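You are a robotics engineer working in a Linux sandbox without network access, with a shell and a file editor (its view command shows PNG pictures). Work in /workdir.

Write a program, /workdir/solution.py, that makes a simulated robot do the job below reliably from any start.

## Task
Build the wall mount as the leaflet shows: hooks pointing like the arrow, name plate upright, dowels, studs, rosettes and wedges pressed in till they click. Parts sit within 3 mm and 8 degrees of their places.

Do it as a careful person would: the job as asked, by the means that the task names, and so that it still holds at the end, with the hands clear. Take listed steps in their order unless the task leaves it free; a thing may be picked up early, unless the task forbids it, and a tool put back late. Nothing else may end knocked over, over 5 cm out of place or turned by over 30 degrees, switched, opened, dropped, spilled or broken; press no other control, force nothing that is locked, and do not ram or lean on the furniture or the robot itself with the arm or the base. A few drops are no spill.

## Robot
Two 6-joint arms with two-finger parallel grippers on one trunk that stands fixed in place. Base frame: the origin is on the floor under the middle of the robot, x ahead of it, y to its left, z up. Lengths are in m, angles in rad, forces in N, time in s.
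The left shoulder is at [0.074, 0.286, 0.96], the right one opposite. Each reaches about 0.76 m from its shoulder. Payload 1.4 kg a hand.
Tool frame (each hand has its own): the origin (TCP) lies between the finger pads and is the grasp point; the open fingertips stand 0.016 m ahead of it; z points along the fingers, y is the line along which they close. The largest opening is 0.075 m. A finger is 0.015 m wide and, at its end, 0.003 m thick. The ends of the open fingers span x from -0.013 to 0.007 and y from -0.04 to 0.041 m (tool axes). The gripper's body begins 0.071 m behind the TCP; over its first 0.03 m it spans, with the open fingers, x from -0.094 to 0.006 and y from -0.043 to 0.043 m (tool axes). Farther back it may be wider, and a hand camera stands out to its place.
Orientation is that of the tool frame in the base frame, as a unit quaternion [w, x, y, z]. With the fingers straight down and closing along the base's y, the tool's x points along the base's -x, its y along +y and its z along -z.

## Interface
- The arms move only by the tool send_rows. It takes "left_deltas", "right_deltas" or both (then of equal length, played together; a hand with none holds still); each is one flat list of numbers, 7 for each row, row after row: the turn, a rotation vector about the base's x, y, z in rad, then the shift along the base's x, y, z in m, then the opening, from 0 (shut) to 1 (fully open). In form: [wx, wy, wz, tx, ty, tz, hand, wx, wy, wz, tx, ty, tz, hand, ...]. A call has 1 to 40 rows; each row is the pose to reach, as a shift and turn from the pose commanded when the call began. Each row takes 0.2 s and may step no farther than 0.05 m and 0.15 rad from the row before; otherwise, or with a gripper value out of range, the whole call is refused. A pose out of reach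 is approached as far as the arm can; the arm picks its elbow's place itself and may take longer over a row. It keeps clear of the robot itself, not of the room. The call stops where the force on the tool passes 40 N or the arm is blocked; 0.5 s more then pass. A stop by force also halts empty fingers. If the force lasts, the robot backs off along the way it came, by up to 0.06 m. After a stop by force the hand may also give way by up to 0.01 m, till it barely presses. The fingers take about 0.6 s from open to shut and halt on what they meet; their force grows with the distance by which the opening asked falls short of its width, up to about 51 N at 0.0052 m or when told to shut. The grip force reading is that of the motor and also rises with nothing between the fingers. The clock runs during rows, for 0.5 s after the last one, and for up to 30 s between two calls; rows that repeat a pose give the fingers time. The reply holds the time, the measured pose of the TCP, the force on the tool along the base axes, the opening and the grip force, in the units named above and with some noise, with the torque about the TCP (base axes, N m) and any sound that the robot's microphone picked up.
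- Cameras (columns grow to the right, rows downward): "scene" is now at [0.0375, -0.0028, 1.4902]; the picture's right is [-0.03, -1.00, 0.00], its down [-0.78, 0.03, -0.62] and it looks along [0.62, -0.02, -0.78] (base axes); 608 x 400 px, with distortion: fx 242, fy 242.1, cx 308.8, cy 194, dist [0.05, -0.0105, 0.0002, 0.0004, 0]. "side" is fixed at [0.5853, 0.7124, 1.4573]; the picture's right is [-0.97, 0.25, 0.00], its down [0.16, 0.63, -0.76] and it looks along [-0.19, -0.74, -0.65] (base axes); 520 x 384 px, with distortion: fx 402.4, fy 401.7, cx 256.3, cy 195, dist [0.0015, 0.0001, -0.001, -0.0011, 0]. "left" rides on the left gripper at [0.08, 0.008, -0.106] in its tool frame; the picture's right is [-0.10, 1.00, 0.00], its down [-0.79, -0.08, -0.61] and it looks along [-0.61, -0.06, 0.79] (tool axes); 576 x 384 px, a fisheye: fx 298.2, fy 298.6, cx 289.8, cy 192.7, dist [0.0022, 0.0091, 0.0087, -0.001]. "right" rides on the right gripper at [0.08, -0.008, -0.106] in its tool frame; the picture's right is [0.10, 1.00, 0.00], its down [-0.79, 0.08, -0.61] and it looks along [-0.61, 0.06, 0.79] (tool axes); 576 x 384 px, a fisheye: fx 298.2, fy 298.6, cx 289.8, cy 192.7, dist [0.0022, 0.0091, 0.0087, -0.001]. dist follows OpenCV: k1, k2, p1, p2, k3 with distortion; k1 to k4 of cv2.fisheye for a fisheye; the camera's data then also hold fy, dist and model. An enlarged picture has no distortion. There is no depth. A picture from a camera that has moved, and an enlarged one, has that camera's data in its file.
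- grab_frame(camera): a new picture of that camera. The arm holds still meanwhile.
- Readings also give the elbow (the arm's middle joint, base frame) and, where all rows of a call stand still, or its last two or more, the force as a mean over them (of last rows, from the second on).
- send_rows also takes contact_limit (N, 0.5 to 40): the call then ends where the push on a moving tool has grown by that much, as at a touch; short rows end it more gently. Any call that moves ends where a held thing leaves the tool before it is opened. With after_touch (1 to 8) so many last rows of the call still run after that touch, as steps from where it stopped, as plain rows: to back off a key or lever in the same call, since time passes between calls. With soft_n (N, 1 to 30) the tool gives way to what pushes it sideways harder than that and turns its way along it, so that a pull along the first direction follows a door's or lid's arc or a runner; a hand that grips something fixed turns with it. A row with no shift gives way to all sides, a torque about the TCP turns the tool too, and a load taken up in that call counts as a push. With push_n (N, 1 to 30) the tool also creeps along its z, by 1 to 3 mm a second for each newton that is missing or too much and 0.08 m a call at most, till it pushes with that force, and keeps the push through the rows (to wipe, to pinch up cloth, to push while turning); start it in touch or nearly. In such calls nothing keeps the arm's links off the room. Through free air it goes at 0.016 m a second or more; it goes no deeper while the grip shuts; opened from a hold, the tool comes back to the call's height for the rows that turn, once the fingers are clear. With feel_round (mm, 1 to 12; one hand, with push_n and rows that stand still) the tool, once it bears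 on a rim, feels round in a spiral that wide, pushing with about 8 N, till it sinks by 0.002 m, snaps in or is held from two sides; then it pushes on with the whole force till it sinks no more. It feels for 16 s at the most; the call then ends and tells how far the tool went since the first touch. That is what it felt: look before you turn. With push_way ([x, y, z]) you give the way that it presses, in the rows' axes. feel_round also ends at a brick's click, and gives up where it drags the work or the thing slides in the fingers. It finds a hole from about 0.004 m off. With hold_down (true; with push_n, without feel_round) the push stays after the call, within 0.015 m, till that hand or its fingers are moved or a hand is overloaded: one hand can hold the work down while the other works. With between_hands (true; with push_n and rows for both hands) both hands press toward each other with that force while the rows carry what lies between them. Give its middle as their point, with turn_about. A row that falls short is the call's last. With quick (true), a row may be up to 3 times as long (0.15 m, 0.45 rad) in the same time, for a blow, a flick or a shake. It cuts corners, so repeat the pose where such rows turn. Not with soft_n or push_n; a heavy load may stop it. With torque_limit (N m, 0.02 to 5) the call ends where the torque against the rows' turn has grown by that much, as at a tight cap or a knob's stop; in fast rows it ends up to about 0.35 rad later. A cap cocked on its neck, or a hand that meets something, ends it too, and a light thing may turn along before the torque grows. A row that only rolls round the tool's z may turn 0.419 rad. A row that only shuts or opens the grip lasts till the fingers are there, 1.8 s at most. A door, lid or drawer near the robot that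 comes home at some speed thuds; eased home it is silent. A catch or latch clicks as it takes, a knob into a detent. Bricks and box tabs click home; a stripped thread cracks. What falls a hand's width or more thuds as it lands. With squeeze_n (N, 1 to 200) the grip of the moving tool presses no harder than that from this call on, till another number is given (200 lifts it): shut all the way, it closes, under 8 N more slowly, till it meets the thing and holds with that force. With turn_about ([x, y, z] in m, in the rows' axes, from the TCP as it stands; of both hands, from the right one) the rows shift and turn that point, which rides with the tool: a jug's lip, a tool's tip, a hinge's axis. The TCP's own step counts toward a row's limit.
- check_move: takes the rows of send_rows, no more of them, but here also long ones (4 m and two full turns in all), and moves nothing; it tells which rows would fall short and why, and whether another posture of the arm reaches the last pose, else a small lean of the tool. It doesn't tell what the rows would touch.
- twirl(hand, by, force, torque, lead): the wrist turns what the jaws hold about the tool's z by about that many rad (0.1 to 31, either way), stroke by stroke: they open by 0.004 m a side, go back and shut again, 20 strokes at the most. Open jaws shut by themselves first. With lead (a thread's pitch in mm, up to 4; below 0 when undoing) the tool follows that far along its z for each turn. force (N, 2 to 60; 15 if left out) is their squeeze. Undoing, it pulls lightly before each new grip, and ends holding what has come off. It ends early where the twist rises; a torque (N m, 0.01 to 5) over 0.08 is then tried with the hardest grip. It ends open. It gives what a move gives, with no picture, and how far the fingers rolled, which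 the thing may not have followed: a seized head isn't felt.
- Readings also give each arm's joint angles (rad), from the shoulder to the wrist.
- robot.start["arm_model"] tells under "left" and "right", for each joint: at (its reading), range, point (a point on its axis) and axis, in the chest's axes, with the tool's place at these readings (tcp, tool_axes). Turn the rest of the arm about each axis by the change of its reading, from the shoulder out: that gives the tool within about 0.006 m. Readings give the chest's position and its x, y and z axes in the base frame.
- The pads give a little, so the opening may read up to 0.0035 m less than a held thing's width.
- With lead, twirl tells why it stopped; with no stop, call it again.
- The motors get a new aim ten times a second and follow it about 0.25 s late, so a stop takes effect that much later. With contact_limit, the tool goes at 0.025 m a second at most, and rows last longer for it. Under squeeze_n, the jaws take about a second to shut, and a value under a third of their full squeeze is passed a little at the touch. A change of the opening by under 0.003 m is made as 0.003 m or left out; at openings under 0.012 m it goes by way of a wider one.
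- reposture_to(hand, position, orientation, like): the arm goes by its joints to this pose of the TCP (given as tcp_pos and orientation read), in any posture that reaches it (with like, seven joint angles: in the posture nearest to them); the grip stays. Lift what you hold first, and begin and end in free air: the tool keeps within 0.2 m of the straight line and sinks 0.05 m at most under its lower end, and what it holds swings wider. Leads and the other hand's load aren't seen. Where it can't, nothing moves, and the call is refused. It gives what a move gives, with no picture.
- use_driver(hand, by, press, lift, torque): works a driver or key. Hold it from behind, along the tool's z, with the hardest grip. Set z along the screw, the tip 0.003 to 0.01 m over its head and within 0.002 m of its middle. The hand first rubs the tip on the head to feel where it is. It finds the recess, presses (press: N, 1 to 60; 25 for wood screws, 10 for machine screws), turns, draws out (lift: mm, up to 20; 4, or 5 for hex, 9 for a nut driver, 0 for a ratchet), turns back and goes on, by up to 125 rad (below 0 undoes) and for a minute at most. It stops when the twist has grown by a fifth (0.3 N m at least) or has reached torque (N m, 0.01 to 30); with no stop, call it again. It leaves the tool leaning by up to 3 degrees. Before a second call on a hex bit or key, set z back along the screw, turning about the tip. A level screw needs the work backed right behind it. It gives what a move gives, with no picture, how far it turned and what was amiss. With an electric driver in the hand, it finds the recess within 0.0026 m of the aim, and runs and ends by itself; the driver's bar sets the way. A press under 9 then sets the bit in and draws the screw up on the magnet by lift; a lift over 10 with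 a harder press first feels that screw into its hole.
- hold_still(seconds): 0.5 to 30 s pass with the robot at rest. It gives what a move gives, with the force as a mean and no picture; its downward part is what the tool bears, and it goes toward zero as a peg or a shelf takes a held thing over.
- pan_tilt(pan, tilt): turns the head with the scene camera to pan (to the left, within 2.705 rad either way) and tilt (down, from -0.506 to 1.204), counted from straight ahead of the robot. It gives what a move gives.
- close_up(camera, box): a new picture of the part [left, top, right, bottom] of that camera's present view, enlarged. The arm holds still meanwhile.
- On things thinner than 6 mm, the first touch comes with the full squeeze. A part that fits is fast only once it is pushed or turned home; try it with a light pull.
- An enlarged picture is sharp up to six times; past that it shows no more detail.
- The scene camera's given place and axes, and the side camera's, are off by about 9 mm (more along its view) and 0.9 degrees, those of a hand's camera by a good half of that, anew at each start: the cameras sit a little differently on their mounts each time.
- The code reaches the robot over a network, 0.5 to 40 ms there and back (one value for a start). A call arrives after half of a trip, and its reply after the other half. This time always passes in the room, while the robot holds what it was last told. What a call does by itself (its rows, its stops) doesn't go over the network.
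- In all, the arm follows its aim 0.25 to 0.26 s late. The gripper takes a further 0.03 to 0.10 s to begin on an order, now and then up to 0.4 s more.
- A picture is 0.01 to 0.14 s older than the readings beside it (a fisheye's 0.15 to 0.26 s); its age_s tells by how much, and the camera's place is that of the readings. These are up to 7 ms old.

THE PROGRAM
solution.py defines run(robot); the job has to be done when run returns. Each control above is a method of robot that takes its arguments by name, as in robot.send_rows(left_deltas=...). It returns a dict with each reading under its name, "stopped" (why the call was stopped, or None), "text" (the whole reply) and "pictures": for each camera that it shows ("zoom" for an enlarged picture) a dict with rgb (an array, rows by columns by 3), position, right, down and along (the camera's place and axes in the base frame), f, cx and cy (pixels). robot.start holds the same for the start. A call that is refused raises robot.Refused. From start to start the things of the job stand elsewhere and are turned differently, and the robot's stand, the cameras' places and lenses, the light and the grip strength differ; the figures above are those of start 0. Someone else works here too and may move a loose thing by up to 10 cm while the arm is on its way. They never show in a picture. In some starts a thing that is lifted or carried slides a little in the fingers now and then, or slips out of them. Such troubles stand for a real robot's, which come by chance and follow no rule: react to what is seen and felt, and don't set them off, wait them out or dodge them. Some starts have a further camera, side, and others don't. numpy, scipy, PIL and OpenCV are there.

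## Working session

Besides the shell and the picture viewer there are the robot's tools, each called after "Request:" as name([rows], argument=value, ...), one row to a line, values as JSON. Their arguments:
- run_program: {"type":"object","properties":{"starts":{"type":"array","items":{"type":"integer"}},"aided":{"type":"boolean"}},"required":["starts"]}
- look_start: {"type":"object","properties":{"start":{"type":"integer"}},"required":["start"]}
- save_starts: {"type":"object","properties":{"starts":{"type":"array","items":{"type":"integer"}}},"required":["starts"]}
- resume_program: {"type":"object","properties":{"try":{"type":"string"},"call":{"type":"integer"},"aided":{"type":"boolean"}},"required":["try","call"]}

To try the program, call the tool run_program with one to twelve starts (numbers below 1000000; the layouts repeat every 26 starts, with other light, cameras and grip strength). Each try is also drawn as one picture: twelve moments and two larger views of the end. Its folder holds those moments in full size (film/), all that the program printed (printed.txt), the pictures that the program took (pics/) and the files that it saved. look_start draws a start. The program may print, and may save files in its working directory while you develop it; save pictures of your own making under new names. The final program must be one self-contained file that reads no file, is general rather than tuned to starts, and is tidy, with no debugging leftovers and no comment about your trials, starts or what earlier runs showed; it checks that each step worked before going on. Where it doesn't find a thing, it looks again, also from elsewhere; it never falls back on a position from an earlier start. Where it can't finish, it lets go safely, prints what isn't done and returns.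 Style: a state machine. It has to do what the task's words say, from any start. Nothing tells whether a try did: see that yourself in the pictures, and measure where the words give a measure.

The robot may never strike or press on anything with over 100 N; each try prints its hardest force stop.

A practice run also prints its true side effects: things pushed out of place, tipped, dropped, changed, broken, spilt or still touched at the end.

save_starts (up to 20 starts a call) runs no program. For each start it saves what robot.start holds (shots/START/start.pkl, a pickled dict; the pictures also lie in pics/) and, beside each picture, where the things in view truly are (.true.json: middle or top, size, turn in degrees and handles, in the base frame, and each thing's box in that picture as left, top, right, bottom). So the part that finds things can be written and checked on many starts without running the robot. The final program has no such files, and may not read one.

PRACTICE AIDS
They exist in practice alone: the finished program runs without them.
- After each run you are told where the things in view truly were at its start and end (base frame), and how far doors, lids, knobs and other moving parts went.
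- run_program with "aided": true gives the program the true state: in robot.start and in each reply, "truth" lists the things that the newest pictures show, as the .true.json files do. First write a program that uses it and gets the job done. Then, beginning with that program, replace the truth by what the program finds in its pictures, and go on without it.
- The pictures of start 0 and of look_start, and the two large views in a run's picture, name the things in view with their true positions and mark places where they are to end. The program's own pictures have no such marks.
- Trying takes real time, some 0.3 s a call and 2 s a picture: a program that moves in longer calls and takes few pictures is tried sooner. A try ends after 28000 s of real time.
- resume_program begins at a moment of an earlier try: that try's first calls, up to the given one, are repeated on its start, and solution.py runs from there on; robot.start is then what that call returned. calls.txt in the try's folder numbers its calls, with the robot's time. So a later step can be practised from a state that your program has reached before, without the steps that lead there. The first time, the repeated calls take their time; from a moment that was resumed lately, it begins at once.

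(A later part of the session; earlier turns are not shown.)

```bash
cd /workdir && cat src/70_job.py
```

```text
# ---------------------------------------------------------------- the job

State = enum.Enum("State", "PREPARE SURVEY CALIBRATE PLAN SEARCH EXAMINE APPROACH GRASP CARRY ALIGN DRAW ENTER PUSH "
                           "RELEASE CHECK PRESS SHOVE RECOVER FINISH")
# Tool poses of the left hand from which its camera sees the tray: place, yaw and tilt in degrees.
CALIBRATION_POSES = [((-0.1, 0.1, 0.17), 0, 35), ((-0.08, 0.12, 0.15), -80, 10), ((-0.12, 0, 0.16), -30, 20),
                     ((-0.1, 0.25, 0.15), 60, 15), ((-0.05, 0.3, 0.14), 0, 30)]
SEARCH_POSES = [((-0.02, 0.1, 0.2), 0, 0), ((0, 0.36, 0.2), 0, 0), ((0.1, 0.3, 0.2), 0, 15),
                ((-0.1, 0.2, 0.2), -80, 0), ((-0.1, 0.45, 0.2), 60, 0)]
# How far along the line of sight, where the camera is least sure, a part is aimed off at each try to enter.
ENTRY_OFFSETS = np.array([0, 0, 0, -0.8, 0.8, -1.6, 1.6]) * MM
# How far behind its middle, away from the hook, a wedge is pressed at each try.
WEDGE_OFFSETS = np.array([3.2, 2.2, 4.2, 1.5, 3.2, 2.2]) * MM
MOST_SETBACKS = 60


class Job:
    """The state machine. Each state is a method that returns the next state; whatever goes wrong leads to RECOVER."""

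    def __init__(self, robot):
        self.rig = Rig(robot)
        self.bench = None
        self.arm = self.part = self.transfer = self.target = self.held = self.in_hand = self.intended = None
        self.drifts = []
        self.setbacks = 0.0
        self.tries = Counter()

    def run(self):
        state = State.PREPARE
        state = resumed(self, state)  # dev
        while state:
            log("==", state.name, self.part and self.part.kind.name, "%.0f s, cpu %.0f, %d MB" % (time.time() - STARTED, time.process_time(), __import__("resource").getrusage(0).ru_maxrss / 1000))  # dev
            checkpoint(self, state)  # dev
            try:
                state = getattr(self, state.name.lower())()
            except Exception as trouble:
                self.note(f"{state.name.lower()}: {trouble}")
                if not isinstance(trouble, Trouble): log("CRASH", __import__("traceback").format_exc())  # dev
                state = None if state is State.FINISH else State.RECOVER if self.bench else State.FINISH
            if state and self.setbacks > MOST_SETBACKS + (0 if self.held is None else 5):
                state = State.FINISH

    def note(self, setback):
        print(setback)
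        self.setbacks += 1

    # ------------------------------------------------------------ looking

    def look(self, pressing=False):
        held = [] if self.held is None else [(self.part.kind.shape, self.held)]
        return self.rig.look(self.arm, self.bench.things(self.part if held else None), held, pressing)

    def fingers_in(self, view):
        """The gripper's shape and pose in a view of the hand's camera."""
        return gripper_shape(round(self.arm.gap / MM)), view.pose @ inverse(self.arm.mount)

    def hiding(self, view, part):
        """What may hide a part in a view of the hand's camera: the fingers, the tray, and other parts."""
        near = [other for other in self.bench.parts if other is not part
                and np.linalg.norm(other.middle - view.eye) < np.linalg.norm(part.middle - view.eye) + 0.1]
        return [self.fingers_in(view), (TRAY, np.eye(4)), *shapes_of(near)]

    def shows(self, view, part):
        return share_shown(view, part.kind.shape, part.pose, self.hiding(view, part)) > 0.35

    def refit(self, part, wide, earlier=()):
        """Finds a part that stands by itself anew in a view of the hand's camera. Returns whether it is there."""
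        close, others = self.rig.look_closely(self.arm, wide, part), self.hiding(wide, part)
        support, T = fit_at_rest(part, close, others, earlier, self.bench.open_places())
        log("refit", part.kind.name, short(difference(T, part.pose)), support, "at", (T[:3, 3] / MM).round(1))  # dev
        snap("refit", close, [(part.kind.shape, T)], others=others)  # dev
        if support < (FAIR if earlier or part.place or part.kind is HOOK
                      else max(SURE - 0.06 * self.bench.doubted(part.kind), FAIR)):
            return False
        if part.place and T[2, 3] < part.place.pose[2, 3]:
            sight = wide.eye - part.middle
            T = shifted(T, sight * (part.place.pose - T)[2, 3] / max(sight[2], 0.04))
        part.pose, part.seen_closely, part.doubtful = T, True, False
        return True

    def look_at_held(self, pressing=False):
        """Finds the part in the fingers anew, unless other parts hide it, and sets its pose. Returns the wide view."""
        if abs(self.held_width() - self.transfer.width) > 3 * MM:
            raise Trouble(f"the fingers are {self.arm.gap / MM:.1f} mm apart, which is not the part's width")
        view, part = self.look(pressing), self.part
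        shape, tool, others = part.kind.shape, self.fingers_in(view)[1], self.hiding(view, part)
        part.pose = tool @ self.held
        shown = share_shown(view, shape, part.pose, others) / (share_shown(view, shape, part.pose, others[:2]) + 0.01)
        if shown < 0.48:
            log("held hidden", shown, "at", (part.pose[:3, 3] / MM).round(1))  # dev
            return view
        close = self.rig.look_closely(self.arm, view, part)
        others[0] = (gripper_shape(round(self.arm.gap / MM) + 0.8), tool)
        still = self.in_hand and keeps_still(close, self.in_hand, shape, part.pose, others[0])
        support, T = fit_in_fingers(close, shape, part.pose, tool, others, still, pressing, 0.3 * (1 - shown))
        self.in_hand = close
        log("held", short(difference(inverse(tool) @ T, self.held)), support, shown, "still" if still else "moved", "at", (T[:3, 3] / MM).round(1), "axis", (T[:2, 2] / DEG).round(1))  # dev
        snap("held", close, [(part.kind.shape, T)], others=others)  # dev
        if support > 0.35:
            part.pose, self.held = T, inverse(tool) @ T
        elif not pressing:
            raise Trouble(f"the {part.kind.name} does not show in the fingers as it should")
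        return view

    def held_width(self):
        return self.arm.gap + 1.5 * MM

    def look_from(self, arm, place, yaw, tilt):
        """Takes the arm to a pose that is given for the left hand. Returns its camera's view, or None."""
        self.take(arm)
        T = tool_pose(np.multiply(place, (1, arm.side, 1)), yaw * DEG * arm.side, tilt * DEG)
        self.rig.travel(arm, arm.within_reach(T), self.bench.relief(), FULL_GAP)
        if not arm.mount_known:
            self.rig.find_fingers(arm)
        return self.look() if arm.mount_known else None

    def take_stock(self, view, around, reach, hints=()):
        """Takes stock of the parts within that distance of a point, by a view of the hand's camera."""
        flat = mosaic([view], *(around[:2, None] + (-reach, reach)), grain=0.5 * MM)
        self.bench.take_stock(flat, [self.fingers_in(view)], hints)

    def look_around(self, view):
        """Looks for the part in the rest of this view, since it is not where it was taken to be."""
        part, bench = self.part, self.bench
        self.note(f"The {part.kind.name} is not where it was taken to be.")
        bench.parts.remove(part)
        bench.doubts.append(part)
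        bench.failures.append(self.arm.tool)
        missing = bench.missing(part.kind)
        self.take_stock(view, part.middle, 0.16, [part.middle])
        return State.PLAN if bench.missing(part.kind) < missing else State.SURVEY

    def check_guides(self, view):
        """Makes sure that the parts through and along which the held one is to go are in their places."""
        for guide in self.bench.guides_of(self.target.place):
            if self.shows(view, guide):
                T, weights = fit_pose([view], guide.kind.shape, guide.pose, likely_moves(1 * MM, 1e-5, 1e-4, 1 * DEG),
                                      self.hiding(view, guide), (4 * MM, 2 * MM, 0.8 * MM))
                log("guide", guide.kind.name, short(difference(T, guide.place.pose)), len(weights), weights.mean())  # dev
                if weights.mean() > 0.25:
                    guide.pose = guide.pose if guide.kind is HOOK else T
                elif not self.tries[guide, self.target.place]:
                    self.tries[guide, self.target.place] += 1
                    raise Trouble(f"the {guide.kind.name} does not show in its place")

    # ------------------------------------------------------------ moving

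    def take(self, arm):
        """Makes this the working arm, with the other one out of its way."""
        self.arm = arm
        for other in self.rig.arms:
            if other is not arm:
                self.rig.park(other, self.bench.relief)

    def plate_is_off(self):
        """Whether the held part is a stud for which the plate's hole lies too far beside the board's."""
        place = self.target.place
        return (self.part.kind is STUD and np.linalg.norm(self.bench.play_at(place)[:2]) > 1.3 * MM
                and self.tries["draw", place] < 5)

    def goal(self):
        """The pose in which the held part is to be let go; a stud has to pass both the plate and the board."""
        play = self.bench.play_at(self.target.place)
        if self.part.kind is STUD and not self.plate_is_off():
            play = np.clip(0.3 * play, -0.4 * MM, 0.4 * MM)
        return nudged(self.target.pose, play)

    def over_mouth(self, height):
        """The held part's pose at that height over the one in which it begins to enter."""
        goal, place = self.goal(), self.target.place
        if place:
            return shifted(goal, place.mouth(height)[:3, 3] - self.target.pose[:3, 3])
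        depth = -self.bench.relief(self.part).grown(2).clearance(apply(goal, self.part.kind.shape.skin))
        return shifted(goal, EZ * (max(depth, 0) + height))

    def allowance(self, view):
        """How far to aim beside the mouth: against the drift of tries that were blocked, and toward the wrist, from
        under which the tool swings away when a peg touches the rim."""
        part = self.part
        swing = 0.004 * ((self.arm.tool @ WRIST)[:3] - part.middle) * is_round(part.kind)
        guess = unit((part.middle - view.eye) * (1, 1, 0)) * ENTRY_OFFSETS[len(self.drifts)]
        return (guess - 0.8 * np.mean(self.drifts or [-swing / 0.8], axis=0)) * (1, 1, 0)

    def choose_release(self, places):
        """Plans anew where to let go of the part as it now lies in the fingers."""
        target = plan_release(self.transfer, self.held, places, self.bench.surroundings(self.part))
        if target is None:
            raise Trouble(f"there is no room to put the {self.part.kind.name} down as it is held")
        self.target = target
        self.setbacks += 0.25
        log("release at", self.target.pose[:3, 3] / MM, lean(self.target.tool), bool(self.target.place))  # dev
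        return State.CARRY

    def press_down(self, tool, clicks):
        for force in (17, 24, 30) if clicks else (2,):
            self.rig.bear(self.arm, tool, force)
            if self.rig.clicked:
                break

    def let_go(self, play):
        """Opens the fingers and draws them back from the part."""
        self.held = None
        self.rig.glide(self.arm, self.arm.tool @ pose(-EZ * self.transfer.retreat), wait=2,
                       opening=min((self.transfer.width + 2 * play) / FULL_GAP, 1.0))

    def set_down(self):
        """Lowers what the hand holds till it meets something, and lets it go."""
        arm = self.arm
        room = self.bench.relief(self.part).clearance(apply(arm.tool, hand_points(arm.gap)))
        self.rig.glide(arm, shifted(arm.aim, -EZ * max(room - 2 * MM, 0)), stride=3 * MM, contact_limit=8)
        self.let_go(4 * MM)

    def hover(self, arm, down, height):
        """Brings the shut fingers to that height over a pose in which they touch a part, steering by the camera."""
        self.take(arm)
        self.intended, goal = down, shifted(down, EZ * height)
        self.rig.travel(arm, arm.raised(goal, goal[2, 3] + 0.025), self.bench.relief(), 0.0)
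        self.rig.clicked = False
        self.look()
        back = arm.run_up(goal, self.bench.relief().grown(2), hand_points(0.0))
        for share in (0.8, 0.5, 0.5, 0.5):
            if self.rig.creep(arm, goal, back, contact_limit=15):
                raise Trouble(f"the fingers met something above the {self.part.kind.name}")
            self.look()
            arm.make_up(goal, share)
            log("miss", short(difference(arm.tool, goal)))  # dev
            if np.linalg.norm((arm.tool - goal)[:2, 3]) < 0.9 * MM:
                break

    def after_push(self):
        """A click tells that the part is home; without one, it takes a look."""
        if not (self.part.place.clicks and self.rig.clicked):
            return State.CHECK
        self.part.pose, self.part.home = self.part.place.pose, True
        log("placed", self.part.kind.name, "clicked")  # dev
        return State.SURVEY

    # ------------------------------------------------------------ states

    def prepare(self):
        """Finds the tray and the leaflet with the head camera."""
        if self.bench is None:
            for arm in self.rig.arms:
                self.rig.follow(arm, [arm.parked])
        for pan, tilt in ((0.0, 1.0), (0.1, 0.9), (-0.1, 1.1)):
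            self.rig.call("pan_tilt", pan=pan, tilt=tilt)
            if self.rig.find_tray():
                self.bench = Bench(self.rig.arms, find_leaflet(self.rig.head), self.bench and self.bench.parts)
                return State.SURVEY
        raise Trouble("the tray is not to be seen")

    def survey(self):
        """Takes stock of the parts with the head camera."""
        self.part = self.intended = None
        self.take(None)
        view = self.rig.overview()
        if view is None:
            self.note("The tray is not where it was seen.")
            return State.PREPARE
        self.bench.take_stock(view)
        return State.PLAN if all(arm.calibrated for arm in self.rig.arms) else State.CALIBRATE

    def calibrate(self):
        """Learns how each arm's readings err, from views of the tray."""
        for arm in self.rig.arms:
            for lookout in CALIBRATION_POSES * 2:
                if not arm.calibrated:
                    self.look_from(arm, *lookout)
            if not arm.calibrated:
                raise Trouble(f"the {arm.hand} hand's camera does not find the tray or the fingers")
        self.bench.ground = self.bench.fixed_things(self.rig.arms)
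        return State.PLAN

    def plan(self):
        """Chooses the part to be dealt with next, and what to do with it."""
        bench, places = self.bench, self.bench.open_places()
        self.transfer = None
        while self.rig.pops:
            bench.loosen_near(self.rig.pops.pop())
        self.part = next((part for part in bench.parts if part.doubtful), None)
        if self.part:
            return State.EXAMINE
< truncated lines 283-312 >
...eturn State.FINISH
        view = self.look_from(self.rig.arms[sweep % 2], *SEARCH_POSES[turn])
        self.take_stock(view, self.arm.tool[:3, 3], 0.25)
        return State.SURVEY if turn == len(SEARCH_POSES) - 1 else State.PLAN

    def examine(self):
        """Takes a hand's camera to where it sees the part well."""
        self.tries["examine", self.part] += 1
        self.setbacks += 0.25
        found = plan_look(self.part, self.rig.arms, self.bench.surroundings())
        if found is None or self.tries["examine", self.part] > 8:
            self.part.seen_closely, self.part.doubtful = True, False
            return State.PLAN
        arm, self.intended = found
        log("examine", arm.hand, lean(self.intended), self.intended[:3, 3] / MM)  # dev
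        self.take(arm)
        self.rig.travel(arm, self.intended, self.bench.relief(), FULL_GAP)
        return State.CHECK

    def approach(self):
        """Comes down to the part in two steps, and finds it anew at each."""
        arm, part, source = self.transfer.arm, self.part, self.transfer.source
        self.take(arm)
        self.intended = source.tool
        behind = inverse(source.pose) @ source.tool @ pose(-EZ * self.transfer.retreat)
        T = part.pose @ behind
        self.rig.travel(arm, arm.raised(T, T[2, 3] + 0.05), self.bench.relief(), self.transfer.width + 2 * source.play)
        view = self.look()
        if not self.shows(view, part):
            if not part.seen_closely:
                return State.EXAMINE
        elif not self.refit(part, view):
            return self.look_around(view)
        if self.bench.place_taken_by(part):
            return State.CHECK
        far, turn = apart(part.pose, source.pose)
        if far > 4 * MM or turn > 8 * DEG:
            self.setbacks += 0.25
            return State.PLAN
        T = part.pose
        if self.rig.glide(arm, T @ behind, contact_limit=20) and self.rig.creep(arm, T @ behind, contact_limit=15):
            raise Trouble("the hand met something above the part")
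        near = self.look()
        if self.shows(near, part) and not self.refit(part, near, [view]):
            return self.look_around(near)
        if apart(part.pose, T)[0] > 4 * MM:
            raise Trouble(f"the {part.kind.name} has moved")
        return State.GRASP

    def grasp(self):
        """Brings the fingers round the part, shuts them, and keeps a picture of how it lies between them."""
        arm, part = self.arm, self.part
        grip = inverse(self.transfer.source.pose) @ self.transfer.source.tool
        goal = part.pose @ grip
        for attempt in range(3):
            if self.rig.creep(arm, goal, -goal[:3, 2] * 7 * MM if attempt else None, contact_limit=15):
                raise Trouble(f"the fingers met something beside the {part.kind.name}")
            view = self.look()
            miss = apart(arm.tool, goal)[0]
            log("miss", short(difference(arm.tool, goal)))  # dev
            if miss < 1.4 * MM:
                break
            arm.make_up(goal, 0.7)
        if miss > 3 * MM:
            raise Trouble(f"the fingers stay {miss / MM:.0f} mm short of their place on the {part.kind.name}")
        self.rig.set_gap(arm, 0)
        if abs(self.held_width() - self.transfer.width) > 3 * MM:
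            self.let_go(self.transfer.source.play)
            part.doubtful = True
            raise Trouble(f"the fingers did not shut on the {part.kind.name} as planned")
        self.held, self.in_hand = pinched(inverse(arm.tool) @ part.pose, grip), self.rig.look_closely(arm, view, part)
        snap("grasp", self.in_hand, [(part.kind.shape, arm.tool @ self.held)], others=self.hiding(view, part))  # dev
        self.tries["recover"] = 0
        return State.CARRY

    def carry(self):
        """Takes the part over its target, high enough for the camera to see it past the other parts."""
        arm, relief, skin = self.arm, self.bench.relief(self.part), self.part.kind.shape.skin
        poses = shifted(self.over_mouth(14 * MM), np.outer(np.arange(4) * 15 * MM, EZ))
        tools = poses @ inverse(self.held)
        sights = [relief.openness(tool[None, :3] @ CAMERA, apply(T, skin[::7]))[0] for T, tool in zip(poses, tools)]
        best = (np.minimum(sights, 0.85) - (arm.margin(tools) < 0.05)).argmax()
        self.intended = self.target.tool
        DROP[0] = self.part.kind.name  # dev
        self.rig.travel(arm, tools[best], relief, load=apply(self.held, skin[::len(skin) // 300 + 1]),
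                        leaving=[arm.raised(arm.tool, arm.tool[2, 3] + 0.022)])
        self.drifts = []
        return State.ALIGN

    def align(self):
        """Brings the part down to just over its mouth, steering by the camera."""
        arm, part, place = self.arm, self.part, self.target.place
        height = (1.2 if place and not place.travel else 3) * MM
        relief, aimed = self.bench.relief(part).grown(2), None
        for attempt in range(8):
            view = self.look_at_held()
            far, turn = apart(self.target.pose @ inverse(self.held), self.target.tool)
            if far > 3.5 * MM or turn > 4 * DEG:
                return self.choose_release(self.bench.open_places() if place else [])
            if place and attempt < 2:
                self.check_guides(view)
            goal = shifted(self.over_mouth(height), self.allowance(view))
            miss = difference(part.pose, goal)
            log("miss", short(miss))  # dev
            if attempt and fits_mouth(part.kind, miss, (0.85 + 0.15 * attempt) * (1 if place else 2)):
                arm.lag, self.rig.clicked = difference(arm.aim, arm.tool), False
                return State.DRAW if self.plate_is_off() else State.ENTER
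            if attempt:
                arm.make_up(aimed, 0.8 if attempt == 1 else 0.5)
            aimed = goal @ inverse(self.held)
            if not attempt:
                cloud = np.vstack([hand_points(arm.gap), apply(self.held, part.kind.shape.skin)])
                back = arm.run_up(aimed, relief, cloud)
            if self.rig.creep(arm, aimed, back, contact_limit=12):
                raise Trouble(f"the hand or the {part.kind.name} met something on the way down")
        raise Trouble(f"the {part.kind.name} stays {np.linalg.norm(miss[:2]) / MM:.1f} mm off its aim")

    def draw(self):
        """Dips a stud into the plate's hole, and draws that over the hole in the board."""
        arm, place = self.arm, self.target.place
        self.tries["draw", place] += 1
        off = self.bench.play_at(place)[:3]
        dipped = shifted(arm.aim, EZ * (BOARD + 3 * MM - self.part.pose[2, 3]))
        drawn = shifted(dipped, -off - unit(off) * 0.4 * MM * self.tries["draw", place])
        log("draw", off / MM)  # dev
        self.rig.glide(arm, dipped, drawn, stride=1 * MM, contact_limit=12)
        self.rig.glide(arm, shifted(arm.aim, EZ * 0.02), stride=3 * MM)
        return State.ALIGN

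    def enter(self):
        """Lowers the part gently as far as it goes without a push, and looks whether it went in."""
        arm, part, place, start = self.arm, self.part, self.target.place, self.part.pose
        rim = place.last_rim if place else self.over_mouth(0)[2, 3]
        low = max(self.goal()[2, 3], place.pose[2, 3] + 4 * MM if place and place.clicks else -1)
        if place and not place.travel and start[2, 3] < rim + 2.5 * MM:
            return State.RELEASE
        if rim - low < 3 * MM:
            return State.PUSH
        self.rig.glide(arm, shifted(arm.aim, EZ * (low - MM - start[2, 3])), stride=1.5 * MM, contact_limit=12)
        self.look_at_held(pressing=True)
        if part.pose[2, 3] < rim - 2.2 * MM:
            far_enough = place and self.goal()[2, 3] > max(place.pose[2, 3] + MM, part.pose[2, 3] - 3 * MM)
            return State.RELEASE if far_enough else State.PUSH
        log("BLOCKED")  # dev
        self.rig.glide(arm, shifted(arm.tool, EZ * (self.over_mouth(10 * MM) - part.pose)[2, 3]), stride=3 * MM)
        self.drifts.append(np.clip((part.pose - start)[:3, 3], -MM, MM))
        if len(self.drifts) == len(ENTRY_OFFSETS):
            raise Trouble(f"the {part.kind.name} does not go in")
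        return State.ALIGN

    def push(self):
        """Takes the part all the way down, harder each time until it clicks."""
        part, place, goal = self.part, self.target.place, self.goal()
        clicks, before = place and place.clicks and goal[2, 3] < place.pose[2, 3] + MM, part.pose[2, 3]
        self.press_down(goal @ inverse(self.held), clicks)
        if not (clicks and self.rig.clicked):
            self.look_at_held(pressing=True)
            if place and not place.clicks and min(before, part.pose[2, 3]) > goal[2, 3] + 3 * MM:
                raise Trouble(f"the {part.kind.name} stops short")
        return State.RELEASE

    def release(self):
        """Lets the part go. One that has gone in without a click is still to be pressed."""
        part, place = self.part, self.target.place
        self.let_go(self.target.play)
        if part.kind is PLATE: FAKE[0] = False  # dev
        if place:
            part.place, part.pose, self.tries["press", place] = place, place.holding(part.pose), 0
            return State.PRESS if place.clicks and not self.rig.clicked else self.after_push()
        fall = self.bench.relief(part).clearance(apply(self.target.pose, part.kind.shape.skin))
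        part.pose = nudged(shifted(self.target.pose, -EZ * fall * (fall > 3 * MM)),
                           difference(part.pose, self.target.pose) * (1, 1, 0, 0, 0, 1))
        return State.CHECK

    def check(self):
        """Looks how the part has come to rest. If it seems to have left its place, it gets a look from elsewhere."""
        part, bench, untouched = self.part, self.bench, self.part.doubtful
        view = self.look()
        if not self.shows(view, part):
            bench.failures.append(self.arm.tool)
            return State.EXAMINE
        seen = self.refit(part, view)
        place = part.place or bench.place_taken_by(part)
        if seen and place and bench.stands_in(part, place):
            log("off by", short(difference(place.nearest(part.pose), place.pose)))  # dev
            part.place, part.pose = place, place.holding(part.pose)
            down = part.pose[2, 3] < place.pose[2, 3] + 1.5 * MM
            part.home = down and (not place.clicks or self.tries["press", place] >= 4)
            log("placed", part.kind.name, short(difference(part.pose, place.pose)), "home", part.home)  # dev
        elif part.place and self.tries["doubt", part] < 2 - seen:
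            self.tries["doubt", part] += 1
            bench.failures.append(self.arm.tool)
            return State.EXAMINE
        elif not seen:
            return self.look_around(view)
        elif place:
            self.note(f"The {part.kind.name} is off its place.")
            part.place, part.home = None, False
        self.tries["doubt", part] = self.tries["examine", part] = 0
        return State.PLAN if untouched or part.place and not part.home else State.SURVEY

    def press(self):
        """Presses a part home with the shut fingers; a wedge with their flat side toward its hook."""
        part, place = self.part, self.part.place
        self.tries["press", place] += 1
        proud, found = max(part.pose[2, 3] - place.pose[2, 3], 0), None
        top = apply(part.pose, EZ * part.kind.shape.corners[:, 2].max()) - EZ * proud
        if self.tries["press", place] <= len(WEDGE_OFFSETS):
            arms, surroundings = self.rig.arms, self.bench.surroundings(part)
            behind = EX * WEDGE_OFFSETS[self.tries["press", place] - 1]
            found = (plan_touch(top - behind, arms, surroundings, yaws=(-90, 90)) if part.kind is WEDGE
                     else plan_touch(top, arms, surroundings))
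        if found is None:
            self.note(f"The {part.kind.name} cannot be pressed home.")
            return State.FINISH
        arm, down = found
        log("press", arm.hand, lean(down), down[:3, 3] / MM)  # dev
        self.hover(arm, down, proud + 3 * MM)
        self.press_down(down, True)
        self.rig.glide(arm, shifted(down, EZ * (proud + 0.03)))
        return self.after_push()

    def shove(self):
        """Moves a part that no hand can take as it lies, with the shut fingers."""
        part, kind = self.part, self.bench.open_places()[0].kind
        self.note(f"No hand can take the {part.kind.name} as it lies.")
        self.tries["shove", kind] += 1
        found = plan_shove(part, self.rig.arms, self.bench.surroundings(part))
        if self.tries["shove", kind] > 12:
            return State.FINISH
        if found is None:
            part.seen_closely = False
            return State.SURVEY
        arm, down, stroke, force = found
        log("shove", arm.hand, lean(down), down[:3, 3] / MM, stroke / MM, force, "from", part.middle / MM)  # dev
        self.hover(arm, down, part.skin[:, 2].max() + 3 * MM - apply(down, EZ * TIP)[2])
        self.rig.bear(arm, down, force, stroke)
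        self.rig.glide(arm, shifted(arm.tool, EZ * 0.03 - unit(stroke) * 5 * MM))
        self.bench.failures.append(down)
        part.pose, part.seen_closely, part.doubtful = shifted(part.pose, stroke - unit(stroke) * 4 * MM), False, True
        return State.SURVEY

    def recover(self):
        """Finds a safe way to be rid of what the hand holds, and goes back to looking."""
        arm, part = self.arm, self.part
        if self.intended is not None:
            self.bench.failures.append(self.intended)
            self.intended = None
        if self.held is None:
            return State.SURVEY
        self.tries["recover"] += 1
        for guide in self.bench.guides_of(self.target.place) if self.target.place else ():
            guide.doubtful = True
        self.rig.set_gap(arm, 0)
        if arm.gap < 2 * MM:
            print(f"The {part.kind.name} has left the fingers.")
            self.held, part.pose, part.seen_closely = None, self.transfer.source.pose, False
            self.bench.failures.append(self.transfer.source.tool)
            return State.SURVEY
        self.transfer = self.transfer._replace(width=self.held_width())
        if self.tries["recover"] < 3:
            return self.choose_release([])
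        self.set_down()
        part.pose, part.seen_closely = self.transfer.source.pose, False
        return State.SURVEY

    def finish(self):
        """Tells what is left undone, and takes the hands away."""
        parts = self.bench.parts if self.bench else []
        left = Counter(place.kind.name for place in PLACES if not any(p.place is place and p.home for p in parts))
        inspect(self)  # dev
        print("Not done: " + ", ".join(f"{count} x {name}" for name, count in left.items()) if left else "Done.")
        if self.held is not None:
            self.set_down()
        if self.bench:
            self.take(None)
        return None


def run(robot):
    Job(robot).run()
```

```bash
cd /workdir && cat src/65_bench.py && cat exp/mkbench.py exp/rb7.py
```

```text
# ---------------------------------------------------------------- the things on the table

class Bench:
    """What is known about the table and the parts on it."""
    FINDING_ORDER = (BATTEN, HOOK, PLATE, WEDGE, ROSETTE, STUD, DOWEL)

    def __init__(self, arms, leaflet, parts=None):
        self.leaflet = [(LEAFLET, leaflet)]
        self.ground = self.fixed_things(arms)
        self.parts, self.failures, self.doubts = parts or [], [], []
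        self.latest, self.calm, self.count_when_calm = None, None, 0

    def fixed_things(self, arms):
        """The relief of the tray, the leaflet, the wall and the robot's platform."""
        ground = BARE_TRAY.plus(self.leaflet)
        tops = [apply(arms[0].base, box_corners((-0.2, 0.172), (-0.44, 0.44), [0.876])),
                *(arm.platform for arm in arms)]
        for top in sorted(tops, key=lambda top: top[0, 2]):
            ground.fill(top, top[0, 2])
        ground.fill(box_corners((-1, 1), (-1, WALL), [0]), 1)
        return ground

    def things(self, without=None):
        return shapes_of(part for part in self.parts if part is not without)

    def relief(self, without=None):
        return self.ground.plus(self.things(without))

    def surroundings(self, without=None):
        return Surroundings(self.relief(without), self.failures)

    def loose(self, kind=None):
        return [part for part in self.parts if part.place is None and kind in (None, part.kind)]

    def strays(self):
        """The loose parts that lie on the board."""
        return [part for part in self.loose() if TRAY.solids[1].covers(part.skin, 3 * MM)]

    def missing(self, kind):
        return kind.count - sum(part.kind is kind for part in self.parts)

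    def doubted(self, kind):
        return sum(part.kind is kind for part in self.doubts)

    def open_places(self):
        """The empty places of the first step that has any."""
        taken = [part.place for part in self.parts]
        return next(filter(None, ([place for place in stage if place not in taken] for stage in STAGES)), [])

    def stands_in(self, part, place):
        """Whether a part is in a place. Once later parts pin it there, it is not to be taken out for being askew."""
        pinned = any(other.place and place in other.place.guides for other in self.parts)
        return place.kind is part.kind and place.takes(part.pose, 3 if pinned else 1)

    def place_taken_by(self, part):
        """The empty place in which a loose part stands already, or None."""
        return next((place for place in self.open_places() if self.stands_in(part, place)), None)

    def take_stock(self, view, covers=(), hints=()):
        """Checks the loose parts against a view straight down, and looks for those that are missing.

        A view without covers is the head camera's, and is compared with the calm one. Without hints, what is
        missing is put down where it is likeliest, as a doubtful part.
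        """
        finder = Finder(view, [part for part in self.parts if part.place], [*self.leaflet, *covers], self.doubts,
                        None if covers else self.calm, self.open_places())
        for part in sorted(self.loose(), key=lambda part: np.linalg.norm(part.middle - view.eye)):
            merit = finder.confirm(part)
            unchanged = not covers and part.seen_closely and finder.unchanged(part)
            if merit is None or merit > 0.3 or unchanged or covers and part.seen_closely:
                finder.accept(part)
            if merit is None or merit < 0.5: log("confirm", part.kind.name, part.middle / MM, merit, unchanged)  # dev
        self.parts = finder.parts
        known = len(self.parts)
        for sure in (True,) if hints else (True, False):
            for kind in filter(self.missing, self.FINDING_ORDER):
                least = 0.45 if sure else min(0.1 + 0.05 * self.doubted(kind), 0.4)
                finder.find(kind, self.missing(kind), least, hints)
        for part in self.parts[known:]:
            part.doubtful = bool(part.merit < 0.5 or self.calm is not None and not covers or self.place_taken_by(part))
        if not covers:
            self.latest = finder.evidence.light
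        for part in self.parts[known:]: log("found", part.kind.name, part.merit, (part.middle / MM).round(1), part.pose[:3, 2].round(2), yaw_of(part.pose) / DEG)  # dev
        if len(self.parts) != known or known < 19: snap("stock", view, self.things(), 1)  # dev

    def settle(self):
        """Takes the head camera's latest view as the calm one, unless parts have gone missing."""
        if len(self.parts) >= self.count_when_calm:
            self.calm, self.count_when_calm = self.latest, len(self.parts)

    def loosen_near(self, spot):
        """Takes note that the push fit nearest to this spot has been heard to come out."""
        fits = [part for part in self.parts if part.place and part.place.clicks]
        for part in sorted(fits, key=lambda part: np.linalg.norm(part.middle - spot))[:1]:
            part.home, part.doubtful = False, True

    def guides_of(self, place):
        """The parts through and along which a part goes into this place."""
        return [part for guide in place.guides for part in self.parts if part.place is guide]

    def play_at(self, place):
        """The shift and turn by which a place goes along with its guide."""
        for guide in self.guides_of(place) if place else ():
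            return difference(guide.pose @ inverse(guide.place.pose) @ place.pose, place.pose) * (1, 1, 0, 0, 0, 1)
        return np.zeros(6)

    def next_transfer(self, parts, places, arms):
        """The best next move of one of these parts toward the places, or off the board if it is of another kind."""
        best = None
        for most, enough in ((1, 2.3), (4, 3.9)):
            for part in parts:
                transfer = plan_transfer(part, places if part.kind is places[0].kind else [], arms,
                                         self.surroundings(part), most)
                if transfer and (best is None or transfer.cost < best.cost):
                    best = transfer
                if best and best.cost < enough:
                    return best
            if best and best.cost < 3.9:
                break
        return best
# collects the recorded refits with the part's state before each -> v/refits.pkl
from lib import *
import re
class Box:
    def __init__(s,p): s.p=p
    def __getitem__(s,k): return s.p[k]
def states(run):
    class Loader(pickle.Unpickler):
        def persistent_load(self,p): return Box(p)
    out=[]
    with open(f'runs/{run}/states.pkl','rb') as f:
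        while True:
            try: d=Loader(f).load()
            except EOFError: return out
            out.append(d)
rows=[]
for run in sorted(r.split('/')[-1] for p in sys.argv[1:] for r in glob.glob(f'runs/{p}_*')):
    if not os.path.exists(f"runs/{run}/fits.pkl"): continue
    S=states(run);info={};c=0
    for l in open(f'runs/{run}/log.txt'):
        if l.startswith('  #'): c=int(l.split()[0][1:])
        if l.startswith('refit '): info[c]=float(re.sub(r'[\[\]|]',' ',l).split()[8])
    prev=None
    for d in fits(run,'refit'):
        s=[s for s in S if s['call']<d.call][-1];p=s['part']
        second=prev is not None and prev['at']==s['call']
        r=dict(run=run,call=d.call,shot=d.shot,pose=d.pose,others=d.others,name=d.name,T=d.T,support=info[d.call],state=s['state'],at=s['call'],
               start=prev['T'] if second else p[3],place=p[4],seen=second or p[6],second=second,
               taken=[q[4] for q in s['parts'] if q[4] is not None],doubts=[(q[2],q[3]) for q in s.get('doubts',[])])
        rows.append(r);prev=r
pickle.dump(rows,open('v/refits.pkl','wb'));print(len(rows),sum(r['support']<.6 for r in rows))
sys_path=__import__('sys').path.insert(0,'exp')
from rb import *
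from multiprocessing import Pool
cv2.setNumThreads(1)
want={('21',51),('47',51),('47',48),('22',120),('21',48),('138',85)}
def one(i):
    d=prep(SimpleNamespace(**ROWS[i].__dict__))
    s,T=fit_at_rest(d.part,d.view,d.hid,[],d.open)
    e=difference(alike(d.kind,T),d.T);e=e[np.linalg.norm(e[:,3:],axis=1).argmin()]
    return '%s %d %.2f>%.2f %s'%(d.run[9:],d.call,d.support,s,short(e))
I=[i for i,d in enumerate(ROWS) if d.name=='dowel' and ((d.run[9:],d.call) in want or d.run[9:]=='48' and 140<d.call<270 or d.support<.7)]
print('\n'.join(Pool(2).map(one,I,1)))
```

```bash
cd /workdir && grep -nE "SAY|^found|^plan|^refit|^examine|^==" runs/036_start267/log.txt | sed -n '30,130p' | cut -c1-170; cat exp/rb.py
```

```text
151:== ALIGN dowel 157 s, cpu 31, 439 MB
171:== ENTER dowel 176 s, cpu 33, 439 MB
178:== PUSH dowel 184 s, cpu 33, 439 MB
181:== RELEASE dowel 192 s, cpu 33, 439 MB
185:== SURVEY dowel 194 s, cpu 33, 439 MB
194:== PLAN None 203 s, cpu 36, 449 MB
196:plan left 1.606 width 12.0 ('+40/-60', 7.0, array([-186.1, -208.1,    0. ])) ('+40/-45', 7.0, array([79., 75.,  6.])) grip [-5.354  0.    34.825]
197:== APPROACH dowel 205 s, cpu 38, 449 MB
203:refit dowel [-0.2 0.7 0.2 | 0.9 0.5 -0.0] 0.735 at [-186.3 -207.4    0.2]
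209:refit dowel [-0.1 0.1 0.2 | -0.3 0.0 -0.0] 0.742 at [-186.4 -207.3    0.3]
210:== GRASP dowel 221 s, cpu 40, 449 MB
224:== CARRY dowel 232 s, cpu 41, 449 MB
227:== ALIGN dowel 237 s, cpu 41, 449 MB
248:== ENTER dowel 260 s, cpu 44, 449 MB
258:== ALIGN dowel 271 s, cpu 45, 449 MB
285:== ENTER dowel 301 s, cpu 48, 449 MB
295:== ALIGN dowel 312 s, cpu 48, 449 MB
322:== ENTER dowel 345 s, cpu 51, 449 MB
329:== PUSH dowel 355 s, cpu 51, 449 MB
332:== RELEASE dowel 367 s, cpu 51, 449 MB
336:== SURVEY dowel 370 s, cpu 51, 449 MB
345:== PLAN None 380 s, cpu 55, 453 MB
347:plan right 1.008 width 12.0 ('-5/-45', 7.0, array([-186. , -255.1,    0. ])) ('-5/-75', 7.0, array([-79., -75.,   6.])) grip [ 1.955  0.    33.871]
348:== APPROACH dowel 384 s, cpu 58, 453 MB
354:refit dowel [0.0 0.0 -0.0 | 0.0 0.2 0.0] 0.78 at [-186. -255.   -0.]
360:refit dowel [-0.2 0.1 -0.1 | 0.4 0.5 0.0] 0.856 at [-186.3 -254.9   -0.1]
361:== GRASP dowel 399 s, cpu 60, 453 MB
370:== CARRY dowel 405 s, cpu 60, 453 MB
373:== ALIGN dowel 408 s, cpu 60, 453 MB
400:== ENTER dowel 439 s, cpu 63, 453 MB
407:== PUSH dowel 448 s, cpu 64, 453 MB
410:== RELEASE dowel 457 s, cpu 64, 453 MB
414:== SURVEY dowel 459 s, cpu 64, 453 MB
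423:== PLAN None 469 s, cpu 67, 463 MB
425:plan right 1.109 width 12.0 ('+5/-10', 7.0, array([-124. , -436.4,   -9. ])) ('-20/-60', 7.0, array([-79.,  75.,   6.])) grip [ 4.702 -0.    32.995]
426:== APPROACH dowel 470 s, cpu 68, 463 MB
432:refit dowel [-5.3 -17.5 11.1 | -76.3 94.5 56.3] 0.7 at [-129.3 -453.9    2.2]
433:== PLAN dowel 482 s, cpu 73, 463 MB
436:plan right 4.519 width 12.0 ('+43/-95', 2.5, array([-129.3, -453.9,    2.2])) ('-45/165', 7.0, array([-106.,  184.,    0.])) grip [ 8.485  0.    30.071]
437:== APPROACH dowel 511 s, cpu 93, 463 MB
443:refit dowel [4.2 -0.2 -6.5 | -4.7 0.4 -1.4] 0.764 at [-125.1 -454.2   -4.3]
444:== PLAN dowel 536 s, cpu 98, 463 MB
446:plan right 4.828 width 12.0 ('+3/-96', 7.0, array([-121.6, -420.4,   -5.1])) ('+0/60', 4.5, array([-164.5, -232.7,    6. ])) grip [-12.5   0.   14.5]
447:== APPROACH dowel 546 s, cpu 106, 463 MB
453:refit dowel [-0.7 0.2 -0.0 | 0.2 -0.0 0.6] 0.492 at [-122.3 -420.2   -5.1]
454:SAY The dowel is not where it was taken to be.
468:found dowel 0.552 [-122.6 -431.7    5.9] [-0.03 -0.42  0.91] -94.535
469:== PLAN dowel 565 s, cpu 113, 463 MB
471:plan right 1.304 width 12.0 ('-0/-94', 7.0, array([-122.1, -424.5,   -9.5])) ('+25/-30', 7.0, array([-79.,  75.,   6.])) grip [-3.742  0.    33.392]
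472:== APPROACH dowel 566 s, cpu 113, 463 MB
478:refit dowel [-0.5 0.4 2.0 | 2.1 -2.2 -3.1] 0.405 at [-122.6 -424.1   -7.5]
479:SAY The dowel is not where it was taken to be.
493:== SURVEY dowel 585 s, cpu 119, 463 MB
504:found dowel 0.435 [-131.  -432.9    6.4] [-0.41 -0.1   0.91] -166.75
505:== PLAN None 598 s, cpu 124, 469 MB
506:== EXAMINE dowel 598 s, cpu 124, 469 MB
507:examine right +0/45 [-120.442 -422.318   81.438]
510:== CHECK dowel 603 s, cpu 124, 469 MB
514:refit dowel [7.0 6.3 5.7 | -1.2 -19.1 17.2] 0.278 at [-117.  -425.    -3.2]
515:SAY The dowel is not where it was taken to be.
529:found dowel 0.652 [-126.7 -448.     6.4] [-0.25 -0.34  0.91] -126.475
530:== PLAN dowel 613 s, cpu 130, 469 MB
532:plan right 1.105 width 12.0 ('+5/53', 7.0, array([-122.4, -442.2,   -9. ])) ('-20/-60', 7.0, array([-79.,  75.,   6.])) grip [ 4.702  0.    32.995]
533:== APPROACH dowel 614 s, cpu 131, 469 MB
539:refit dowel [-0.2 -2.0 -1.7 | -3.7 -0.3 -1.7] 0.401 at [-122.6 -444.2  -10.7]
545:refit dowel [1.0 2.0 -0.3 | -9.2 -4.3 -3.4] 0.359 at [-121.6 -442.2  -11. ]
546:== GRASP dowel 644 s, cpu 140, 469 MB
556:SAY grasp: the fingers did not shut on the dowel as planned
557:== RECOVER dowel 652 s, cpu 140, 469 MB
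558:== SURVEY dowel 652 s, cpu 140, 469 MB
568:== PLAN None 662 s, cpu 143, 472 MB
569:== EXAMINE dowel 662 s, cpu 143, 472 MB
570:examine right -10/-150 [-151.548 -457.914   76.119]
573:== CHECK dowel 667 s, cpu 144, 472 MB
577:refit dowel [-1.9 5.5 0.2 | 9.9 19.3 17.9] 0.384 at [-123.5 -436.8  -10.8]
578:== PLAN dowel 674 s, cpu 147, 472 MB
580:plan right 1.282 width 12.0 ('+6/-82', 7.0, array([-123.5, -436.8,   -9.5])) ('+25/-30', 7.0, array([-79.,  75.,   6.])) grip [-3.742  0.    33.392]
581:== APPROACH dowel 675 s, cpu 148, 472 MB
587:refit dowel [1.6 12.8 -0.6 | 11.9 -12.0 -3.5] 0.387 at [-121.9 -424.   -10.1]
588:== PLAN dowel 686 s, cpu 151, 472 MB
590:plan right 1.261 width 12.0 ('+12/71', 7.0, array([-121.9, -424. ,  -10.1])) ('-20/-60', 7.0, array([-79.,  75.,   6.])) grip [ 4.702  0.    32.995]
591:== APPROACH dowel 688 s, cpu 152, 472 MB
597:refit dowel [1.6 0.6 1.0 | 1.5 -1.6 -0.9] 0.441 at [-120.3 -423.4   -9.1]
603:refit dowel [-1.8 -4.4 0.5 | -0.6 1.1 0.9] 0.409 at [-122.1 -427.7   -8.6]
604:SAY approach: the dowel has moved
605:== RECOVER dowel 716 s, cpu 161, 472 MB
606:== SURVEY dowel 716 s, cpu 161, 472 MB
616:== PLAN None 727 s, cpu 164, 472 MB
618:plan right 1.397 width 12.0 ('-3/-109', 7.0, array([-122.1, -427.7,   -8.6])) ('+30/-30', 7.0, array([-79.,  75.,   6.])) grip [-4.634 -0.    33.026]
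619:== APPROACH dowel 727 s, cpu 164, 472 MB
625:refit dowel [-0.5 1.6 -1.5 | 3.2 5.1 5.3] 0.403 at [-122.6 -426.2  -10. ]
626:== PLAN dowel 738 s, cpu 168, 472 MB
628:plan right 1.434 width 12.0 ('-5/-95', 7.0, array([-122.6, -426.2,   -8.3])) ('+30/-30', 7.0, array([-79.,  75.,   6.])) grip [-4.634  0.    33.026]
629:== APPROACH dowel 739 s, cpu 169, 472 MB
635:refit dowel [0.5 2.9 1.2 | 9.4 -3.9 0.5] 0.436 at [-122.1 -423.2   -7.1]
636:== PLAN dowel 749 s, cpu 172, 472 MB
638:plan right 1.649 width 12.0 ('-5/-98', 7.0, array([-122.1, -423.2,   -7.1])) ('+40/-0', 7.0, array([-79.,  75.,   6.])) grip [-5.354 -0.    34.825]
639:== APPROACH dowel 750 s, cpu 173, 472 MB
645:refit dowel [-0.1 -0.0 -2.2 | 2.7 -4.3 4.9] 0.415 at [-122.2 -423.2   -9.3]
651:refit dowel [0.6 -0.1 -0.7 | 0.6 -1.6 -2.9] 0.376 at [-121.6 -423.4  -10. ]
652:== GRASP dowel 773 s, cpu 182, 472 MB
from lib import *
import lib
lib.log=lambda *a:None
ROWS=[SimpleNamespace(**r) for r in pickle.load(open('v/refits.pkl','rb'))]
def prep(d):
    opened(d);d.kind=next(k for k in KINDS if k.name==d.name);d.view.faint=0.07 if d.shape.size<=0.1 else .15
    d.part=Part(d.kind,d.start);d.part.seen_closely=d.seen;d.part.place=None if d.place is None else PLACES[d.place]
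    taken=[PLACES[k] for k in d.taken]
    d.open=next(filter(None,([p for p in st if p not in taken] for st in STAGES)),[])
    return d
def tile(d,T,text,S=260):
    k=S/max(d.view.size);im=cv2.resize((255*(d.view.rgb/255.)**.75).astype('u1'),None,fx=k,fy=k,interpolation=cv2.INTER_AREA)
    for u in d.view.project(outline(d.view,d.shape,T,d.hid).points): cv2.circle(im,(int((u[0]+.5)*k*16-8),int((u[1]+.5)*k*16-8)),14,(0,255,0),-1,cv2.LINE_AA,4)
    cv2.putText(im,text,(3,13),0,.45,(0,0,0),3);cv2.putText(im,text,(3,13),0,.45,(255,255,0),1);return im
if __name__=='__main__':
    print(Counter((d.name,int(d.support*10)) for d in ROWS if d.support<.6).most_common())
    print(Counter(d.run for d in ROWS if d.support<.53))
```

```bash
cd /workdir && sed -n 595,700p runs/036_start274/log.txt | cut -c1-190
```

```text
  #232 close_up scene
  #233 close_up scene
  #234 close_up scene
  #235 grab_frame scene
tray at [-0.1 -0.1 0.0 | 0.0 0.0 -0.0] 0.785
== PLAN None 669 s, cpu 97, 468 MB
route plate 7.257 [(1, [0.0, 0.0, 19.0], 1.0)]
route plate 3.689 [(1, [-42.0, -2.0, 62.0], 0.0), (1, [0.0, 0.0, 19.0], 1.0)]
plan right 3.689 width 32.0 ('-5/-0', 7.0, array([-227.1,  -74.8,   32. ])) ('-5/150', 7.0, array([-42.1,  -2.3,  61.9])) grip [0.    5.833 5.682]
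== APPROACH plate 675 s, cpu 101, 468 MB
  #236 t417 right 22  at [-214.9  -76.2  152.3] F [-0.8, -0.6, 0.0] gap 46.0/0
     lag [-0.5 1.8 -1.4 | -0.1 -0.1 -0.1]
  #237 grab_frame right
look right False 1079 0.853 [0.5 -0.2 0.3 | -0.1 -0.3 0.0]
  #238 close_up right
refit plate [2.1 -6.9 -3.7 | -0.3 -7.3 -0.1] 0.531 at [-224.9  -81.8   28.3]
== PLAN plate 691 s, cpu 104, 468 MB
route plate 2.395 [(1, [0.0, 0.0, 19.0], 1.0)]
plan right 2.395 width 32.0 ('-32/-0', 7.0, array([-224.9,  -81.8,   31.7])) ('+50/90', 7.0, array([ 0.,  0., 19.])) grip [ -0.    -15.326  18.216]
== APPROACH plate 691 s, cpu 104, 468 MB
  #239 t423 right 11  at [-201.2  -89.9  121.8] F [-1.0, -0.3, 0.1] gap 46.0/0
     lag [-0.7 0.9 -0.8 | 0.1 0.2 0.2]
  #240 grab_frame right
look right False 775 0.83 [1.6 0.4 -0.8 | -0.0 -0.3 0.1]
  #241 close_up right
refit plate [-0.5 -9.5 2.4 | 1.0 1.6 0.1] 0.398 at [-225.4  -91.2   34.1]
SAY The plate is not where it was taken to be.
confirm stud [-118.915    9.038   15.002] None False
confirm stud [-143.939 -240.239   15.003] None False
confirm hook [-155.791  198.985   35.007] None False
confirm wedge [-145.055 -378.187   18.   ] None False
confirm wedge [ -74.944 -378.189   18.   ] None False
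confirm wedge [  -4.98  -378.164   18.   ] None False
confirm hook [-172.15   293.893   35.041] None False
confirm wedge [  65.129 -378.152   18.   ] None False
confirm hook [-86.414 353.862  35.027] None False
confirm hook [-31.026 352.511  35.051] None False
    plate [0.9]
found plate 0.897 [-214.7  -85.7   32. ] [-1.   -0.01  0.  ] -89.606
== PLAN plate 705 s, cpu 110, 468 MB
route plate 3.684 [(0, [-42.0, 2.0, 62.0], 0.0), (0, [0.0, 0.0, 19.0], 1.0)]
plan left 3.684 width 32.0 ('-0/0', 7.0, array([-210.2,  -85.7,   32. ])) ('+0/30', 7.0, array([-42.1,   2.2,  61.9])) grip [ 0.   4.5 -1.5]
== APPROACH plate 708 s, cpu 113, 468 MB
  #242 t436 right 21  at [-291.6 -474.8  289.2] F [0.3, 0.1, 0.6] gap 46.0/0
     lag [1.8 0.2 -0.8 | -0.1 -0.2 -0.1]
  #243 t442 left 25  at [-209.3  -86.1  152.9] F [-0.8, 1.0, 2.0] gap 46.0/0
     lag [0.7 0.5 -2.0 | 0.0 0.2 0.0]
  #244 grab_frame left
look left False 969 0.833 [0.1 0.3 0.3 | -0.0 -0.2 -0.1]
  #245 close_up left
refit plate [-6.8 6.2 -0.8 | -0.8 -8.8 -0.6] 0.468 at [-217.   -79.5   31.2]
SAY The plate is not where it was taken to be.
confirm stud [-143.939 -240.239   15.003] None False
confirm hook [-155.791  198.985   35.007] None False
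confirm wedge [-145.055 -378.187   18.   ] None False
confirm wedge [ -74.944 -378.189   18.   ] None False
confirm hook [-172.15   293.893   35.041] None False
confirm wedge [  -4.98  -378.164   18.   ] None False
confirm hook [-86.414 353.862  35.027] None False
confirm wedge [  65.129 -378.152   18.   ] None False
confirm hook [-31.026 352.511  35.051] None False
    plate [0.42, 0.07, -0.27, 0.14, -0.37]
== SURVEY plate 731 s, cpu 120, 468 MB
  #246 t455 left 24  at [-294.2  382.5  287.8] F [0.3, -0.3, -0.3] gap 46.0/0
     lag [-1.2 -1.3 0.3 | -0.0 0.0 0.0]
  #247 close_up scene
  #248 close_up scene
  #249 close_up scene
  #250 close_up scene
  #251 grab_frame scene
tray at [-0.1 -0.1 0.0 | 0.0 0.0 -0.0] 0.786
    plate [0.42, 0.21, -0.48, 0.13, -0.29]
    plate [0.42, 0.21, -0.48, 0.13, -0.29]
found plate 0.418 [-222.7  -74.8   32.1] [1.   0.   0.01] -89.986
== PLAN None 752 s, cpu 130, 473 MB
== EXAMINE plate 752 s, cpu 130, 473 MB
examine right +0/105 [-226.573  -60.359  107.067]
  #252 t470 right 24  at [-228.1  -60.6  106.8] F [-0.2, -0.9, -0.2] gap 74.9/0
     lag [1.6 0.2 0.3 | -0.1 -0.2 0.2]
== CHECK plate 760 s, cpu 130, 473 MB
  #253 grab_frame right
look right False 423 0.816 [-0.5 -0.1 0.1 | 0.1 -0.1 0.1]
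  #254 close_up right
refit plate [-0.3 -9.1 1.9 | 0.1 5.1 -0.3] 0.333 at [-227.5  -84.    33.9]
SAY The plate is not where it was taken to be.
confirm rosette [-157.122 -197.13    13.051] None False
confirm stud [-143.939 -240.239   15.003] None False
confirm wedge [-145.055 -378.187   18.   ] None False
confirm wedge [ -74.944 -378.189   18.   ] None False
confirm wedge [  -4.98  -378.164   18.   ] None False
confirm hook [-155.791  198.985   35.007] None False
confirm wedge [  65.129 -378.152   18.   ] None False
confirm hook [-172.15   293.893   35.041] None False
confirm hook [-86.414 353.862  35.027] None False
confirm hook [-31.026 352.511  35.051] None False
    plate [1.01]
found plate 1.007 [-209.2  -81.4    0. ] [-0.43  0.    0.9 ] 179.982
== PLAN plate 772 s, cpu 137, 473 MB
route plate 5.984 [(0, [0.0, 0.0, 19.0], 1.0)]
route plate 3.371 [(0, [58.0, 242.0, 0.0], 1.0), (0, [0.0, 0.0, 19.0], 1.0)]
plan left 3.371 width 32.0 ('-26/-90', 2.5, array([-207.3,  -81.4,   -4. ])) ('-5/90', 7.0, array([ 58., 242.,   0.])) grip [ 0.     6.599 20.17 ]
== APPROACH plate 778 s, cpu 142, 617 MB
  #255 t488 right 23  at [-289.3 -474.2  286.8] F [0.9, -0.2, 0.1] gap 74.9/0
     lag [-0.6 -0.5 1.6 | 0.2 -0.3 -0.1]
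  #256 t494 left 27  at [-226.   -89.4   78.3] F [0.1, 1.2, -0.4] gap 36.9/0
     lag [3.0 -0.0 0.3 | -0.0 -0.1 -0.1]
```

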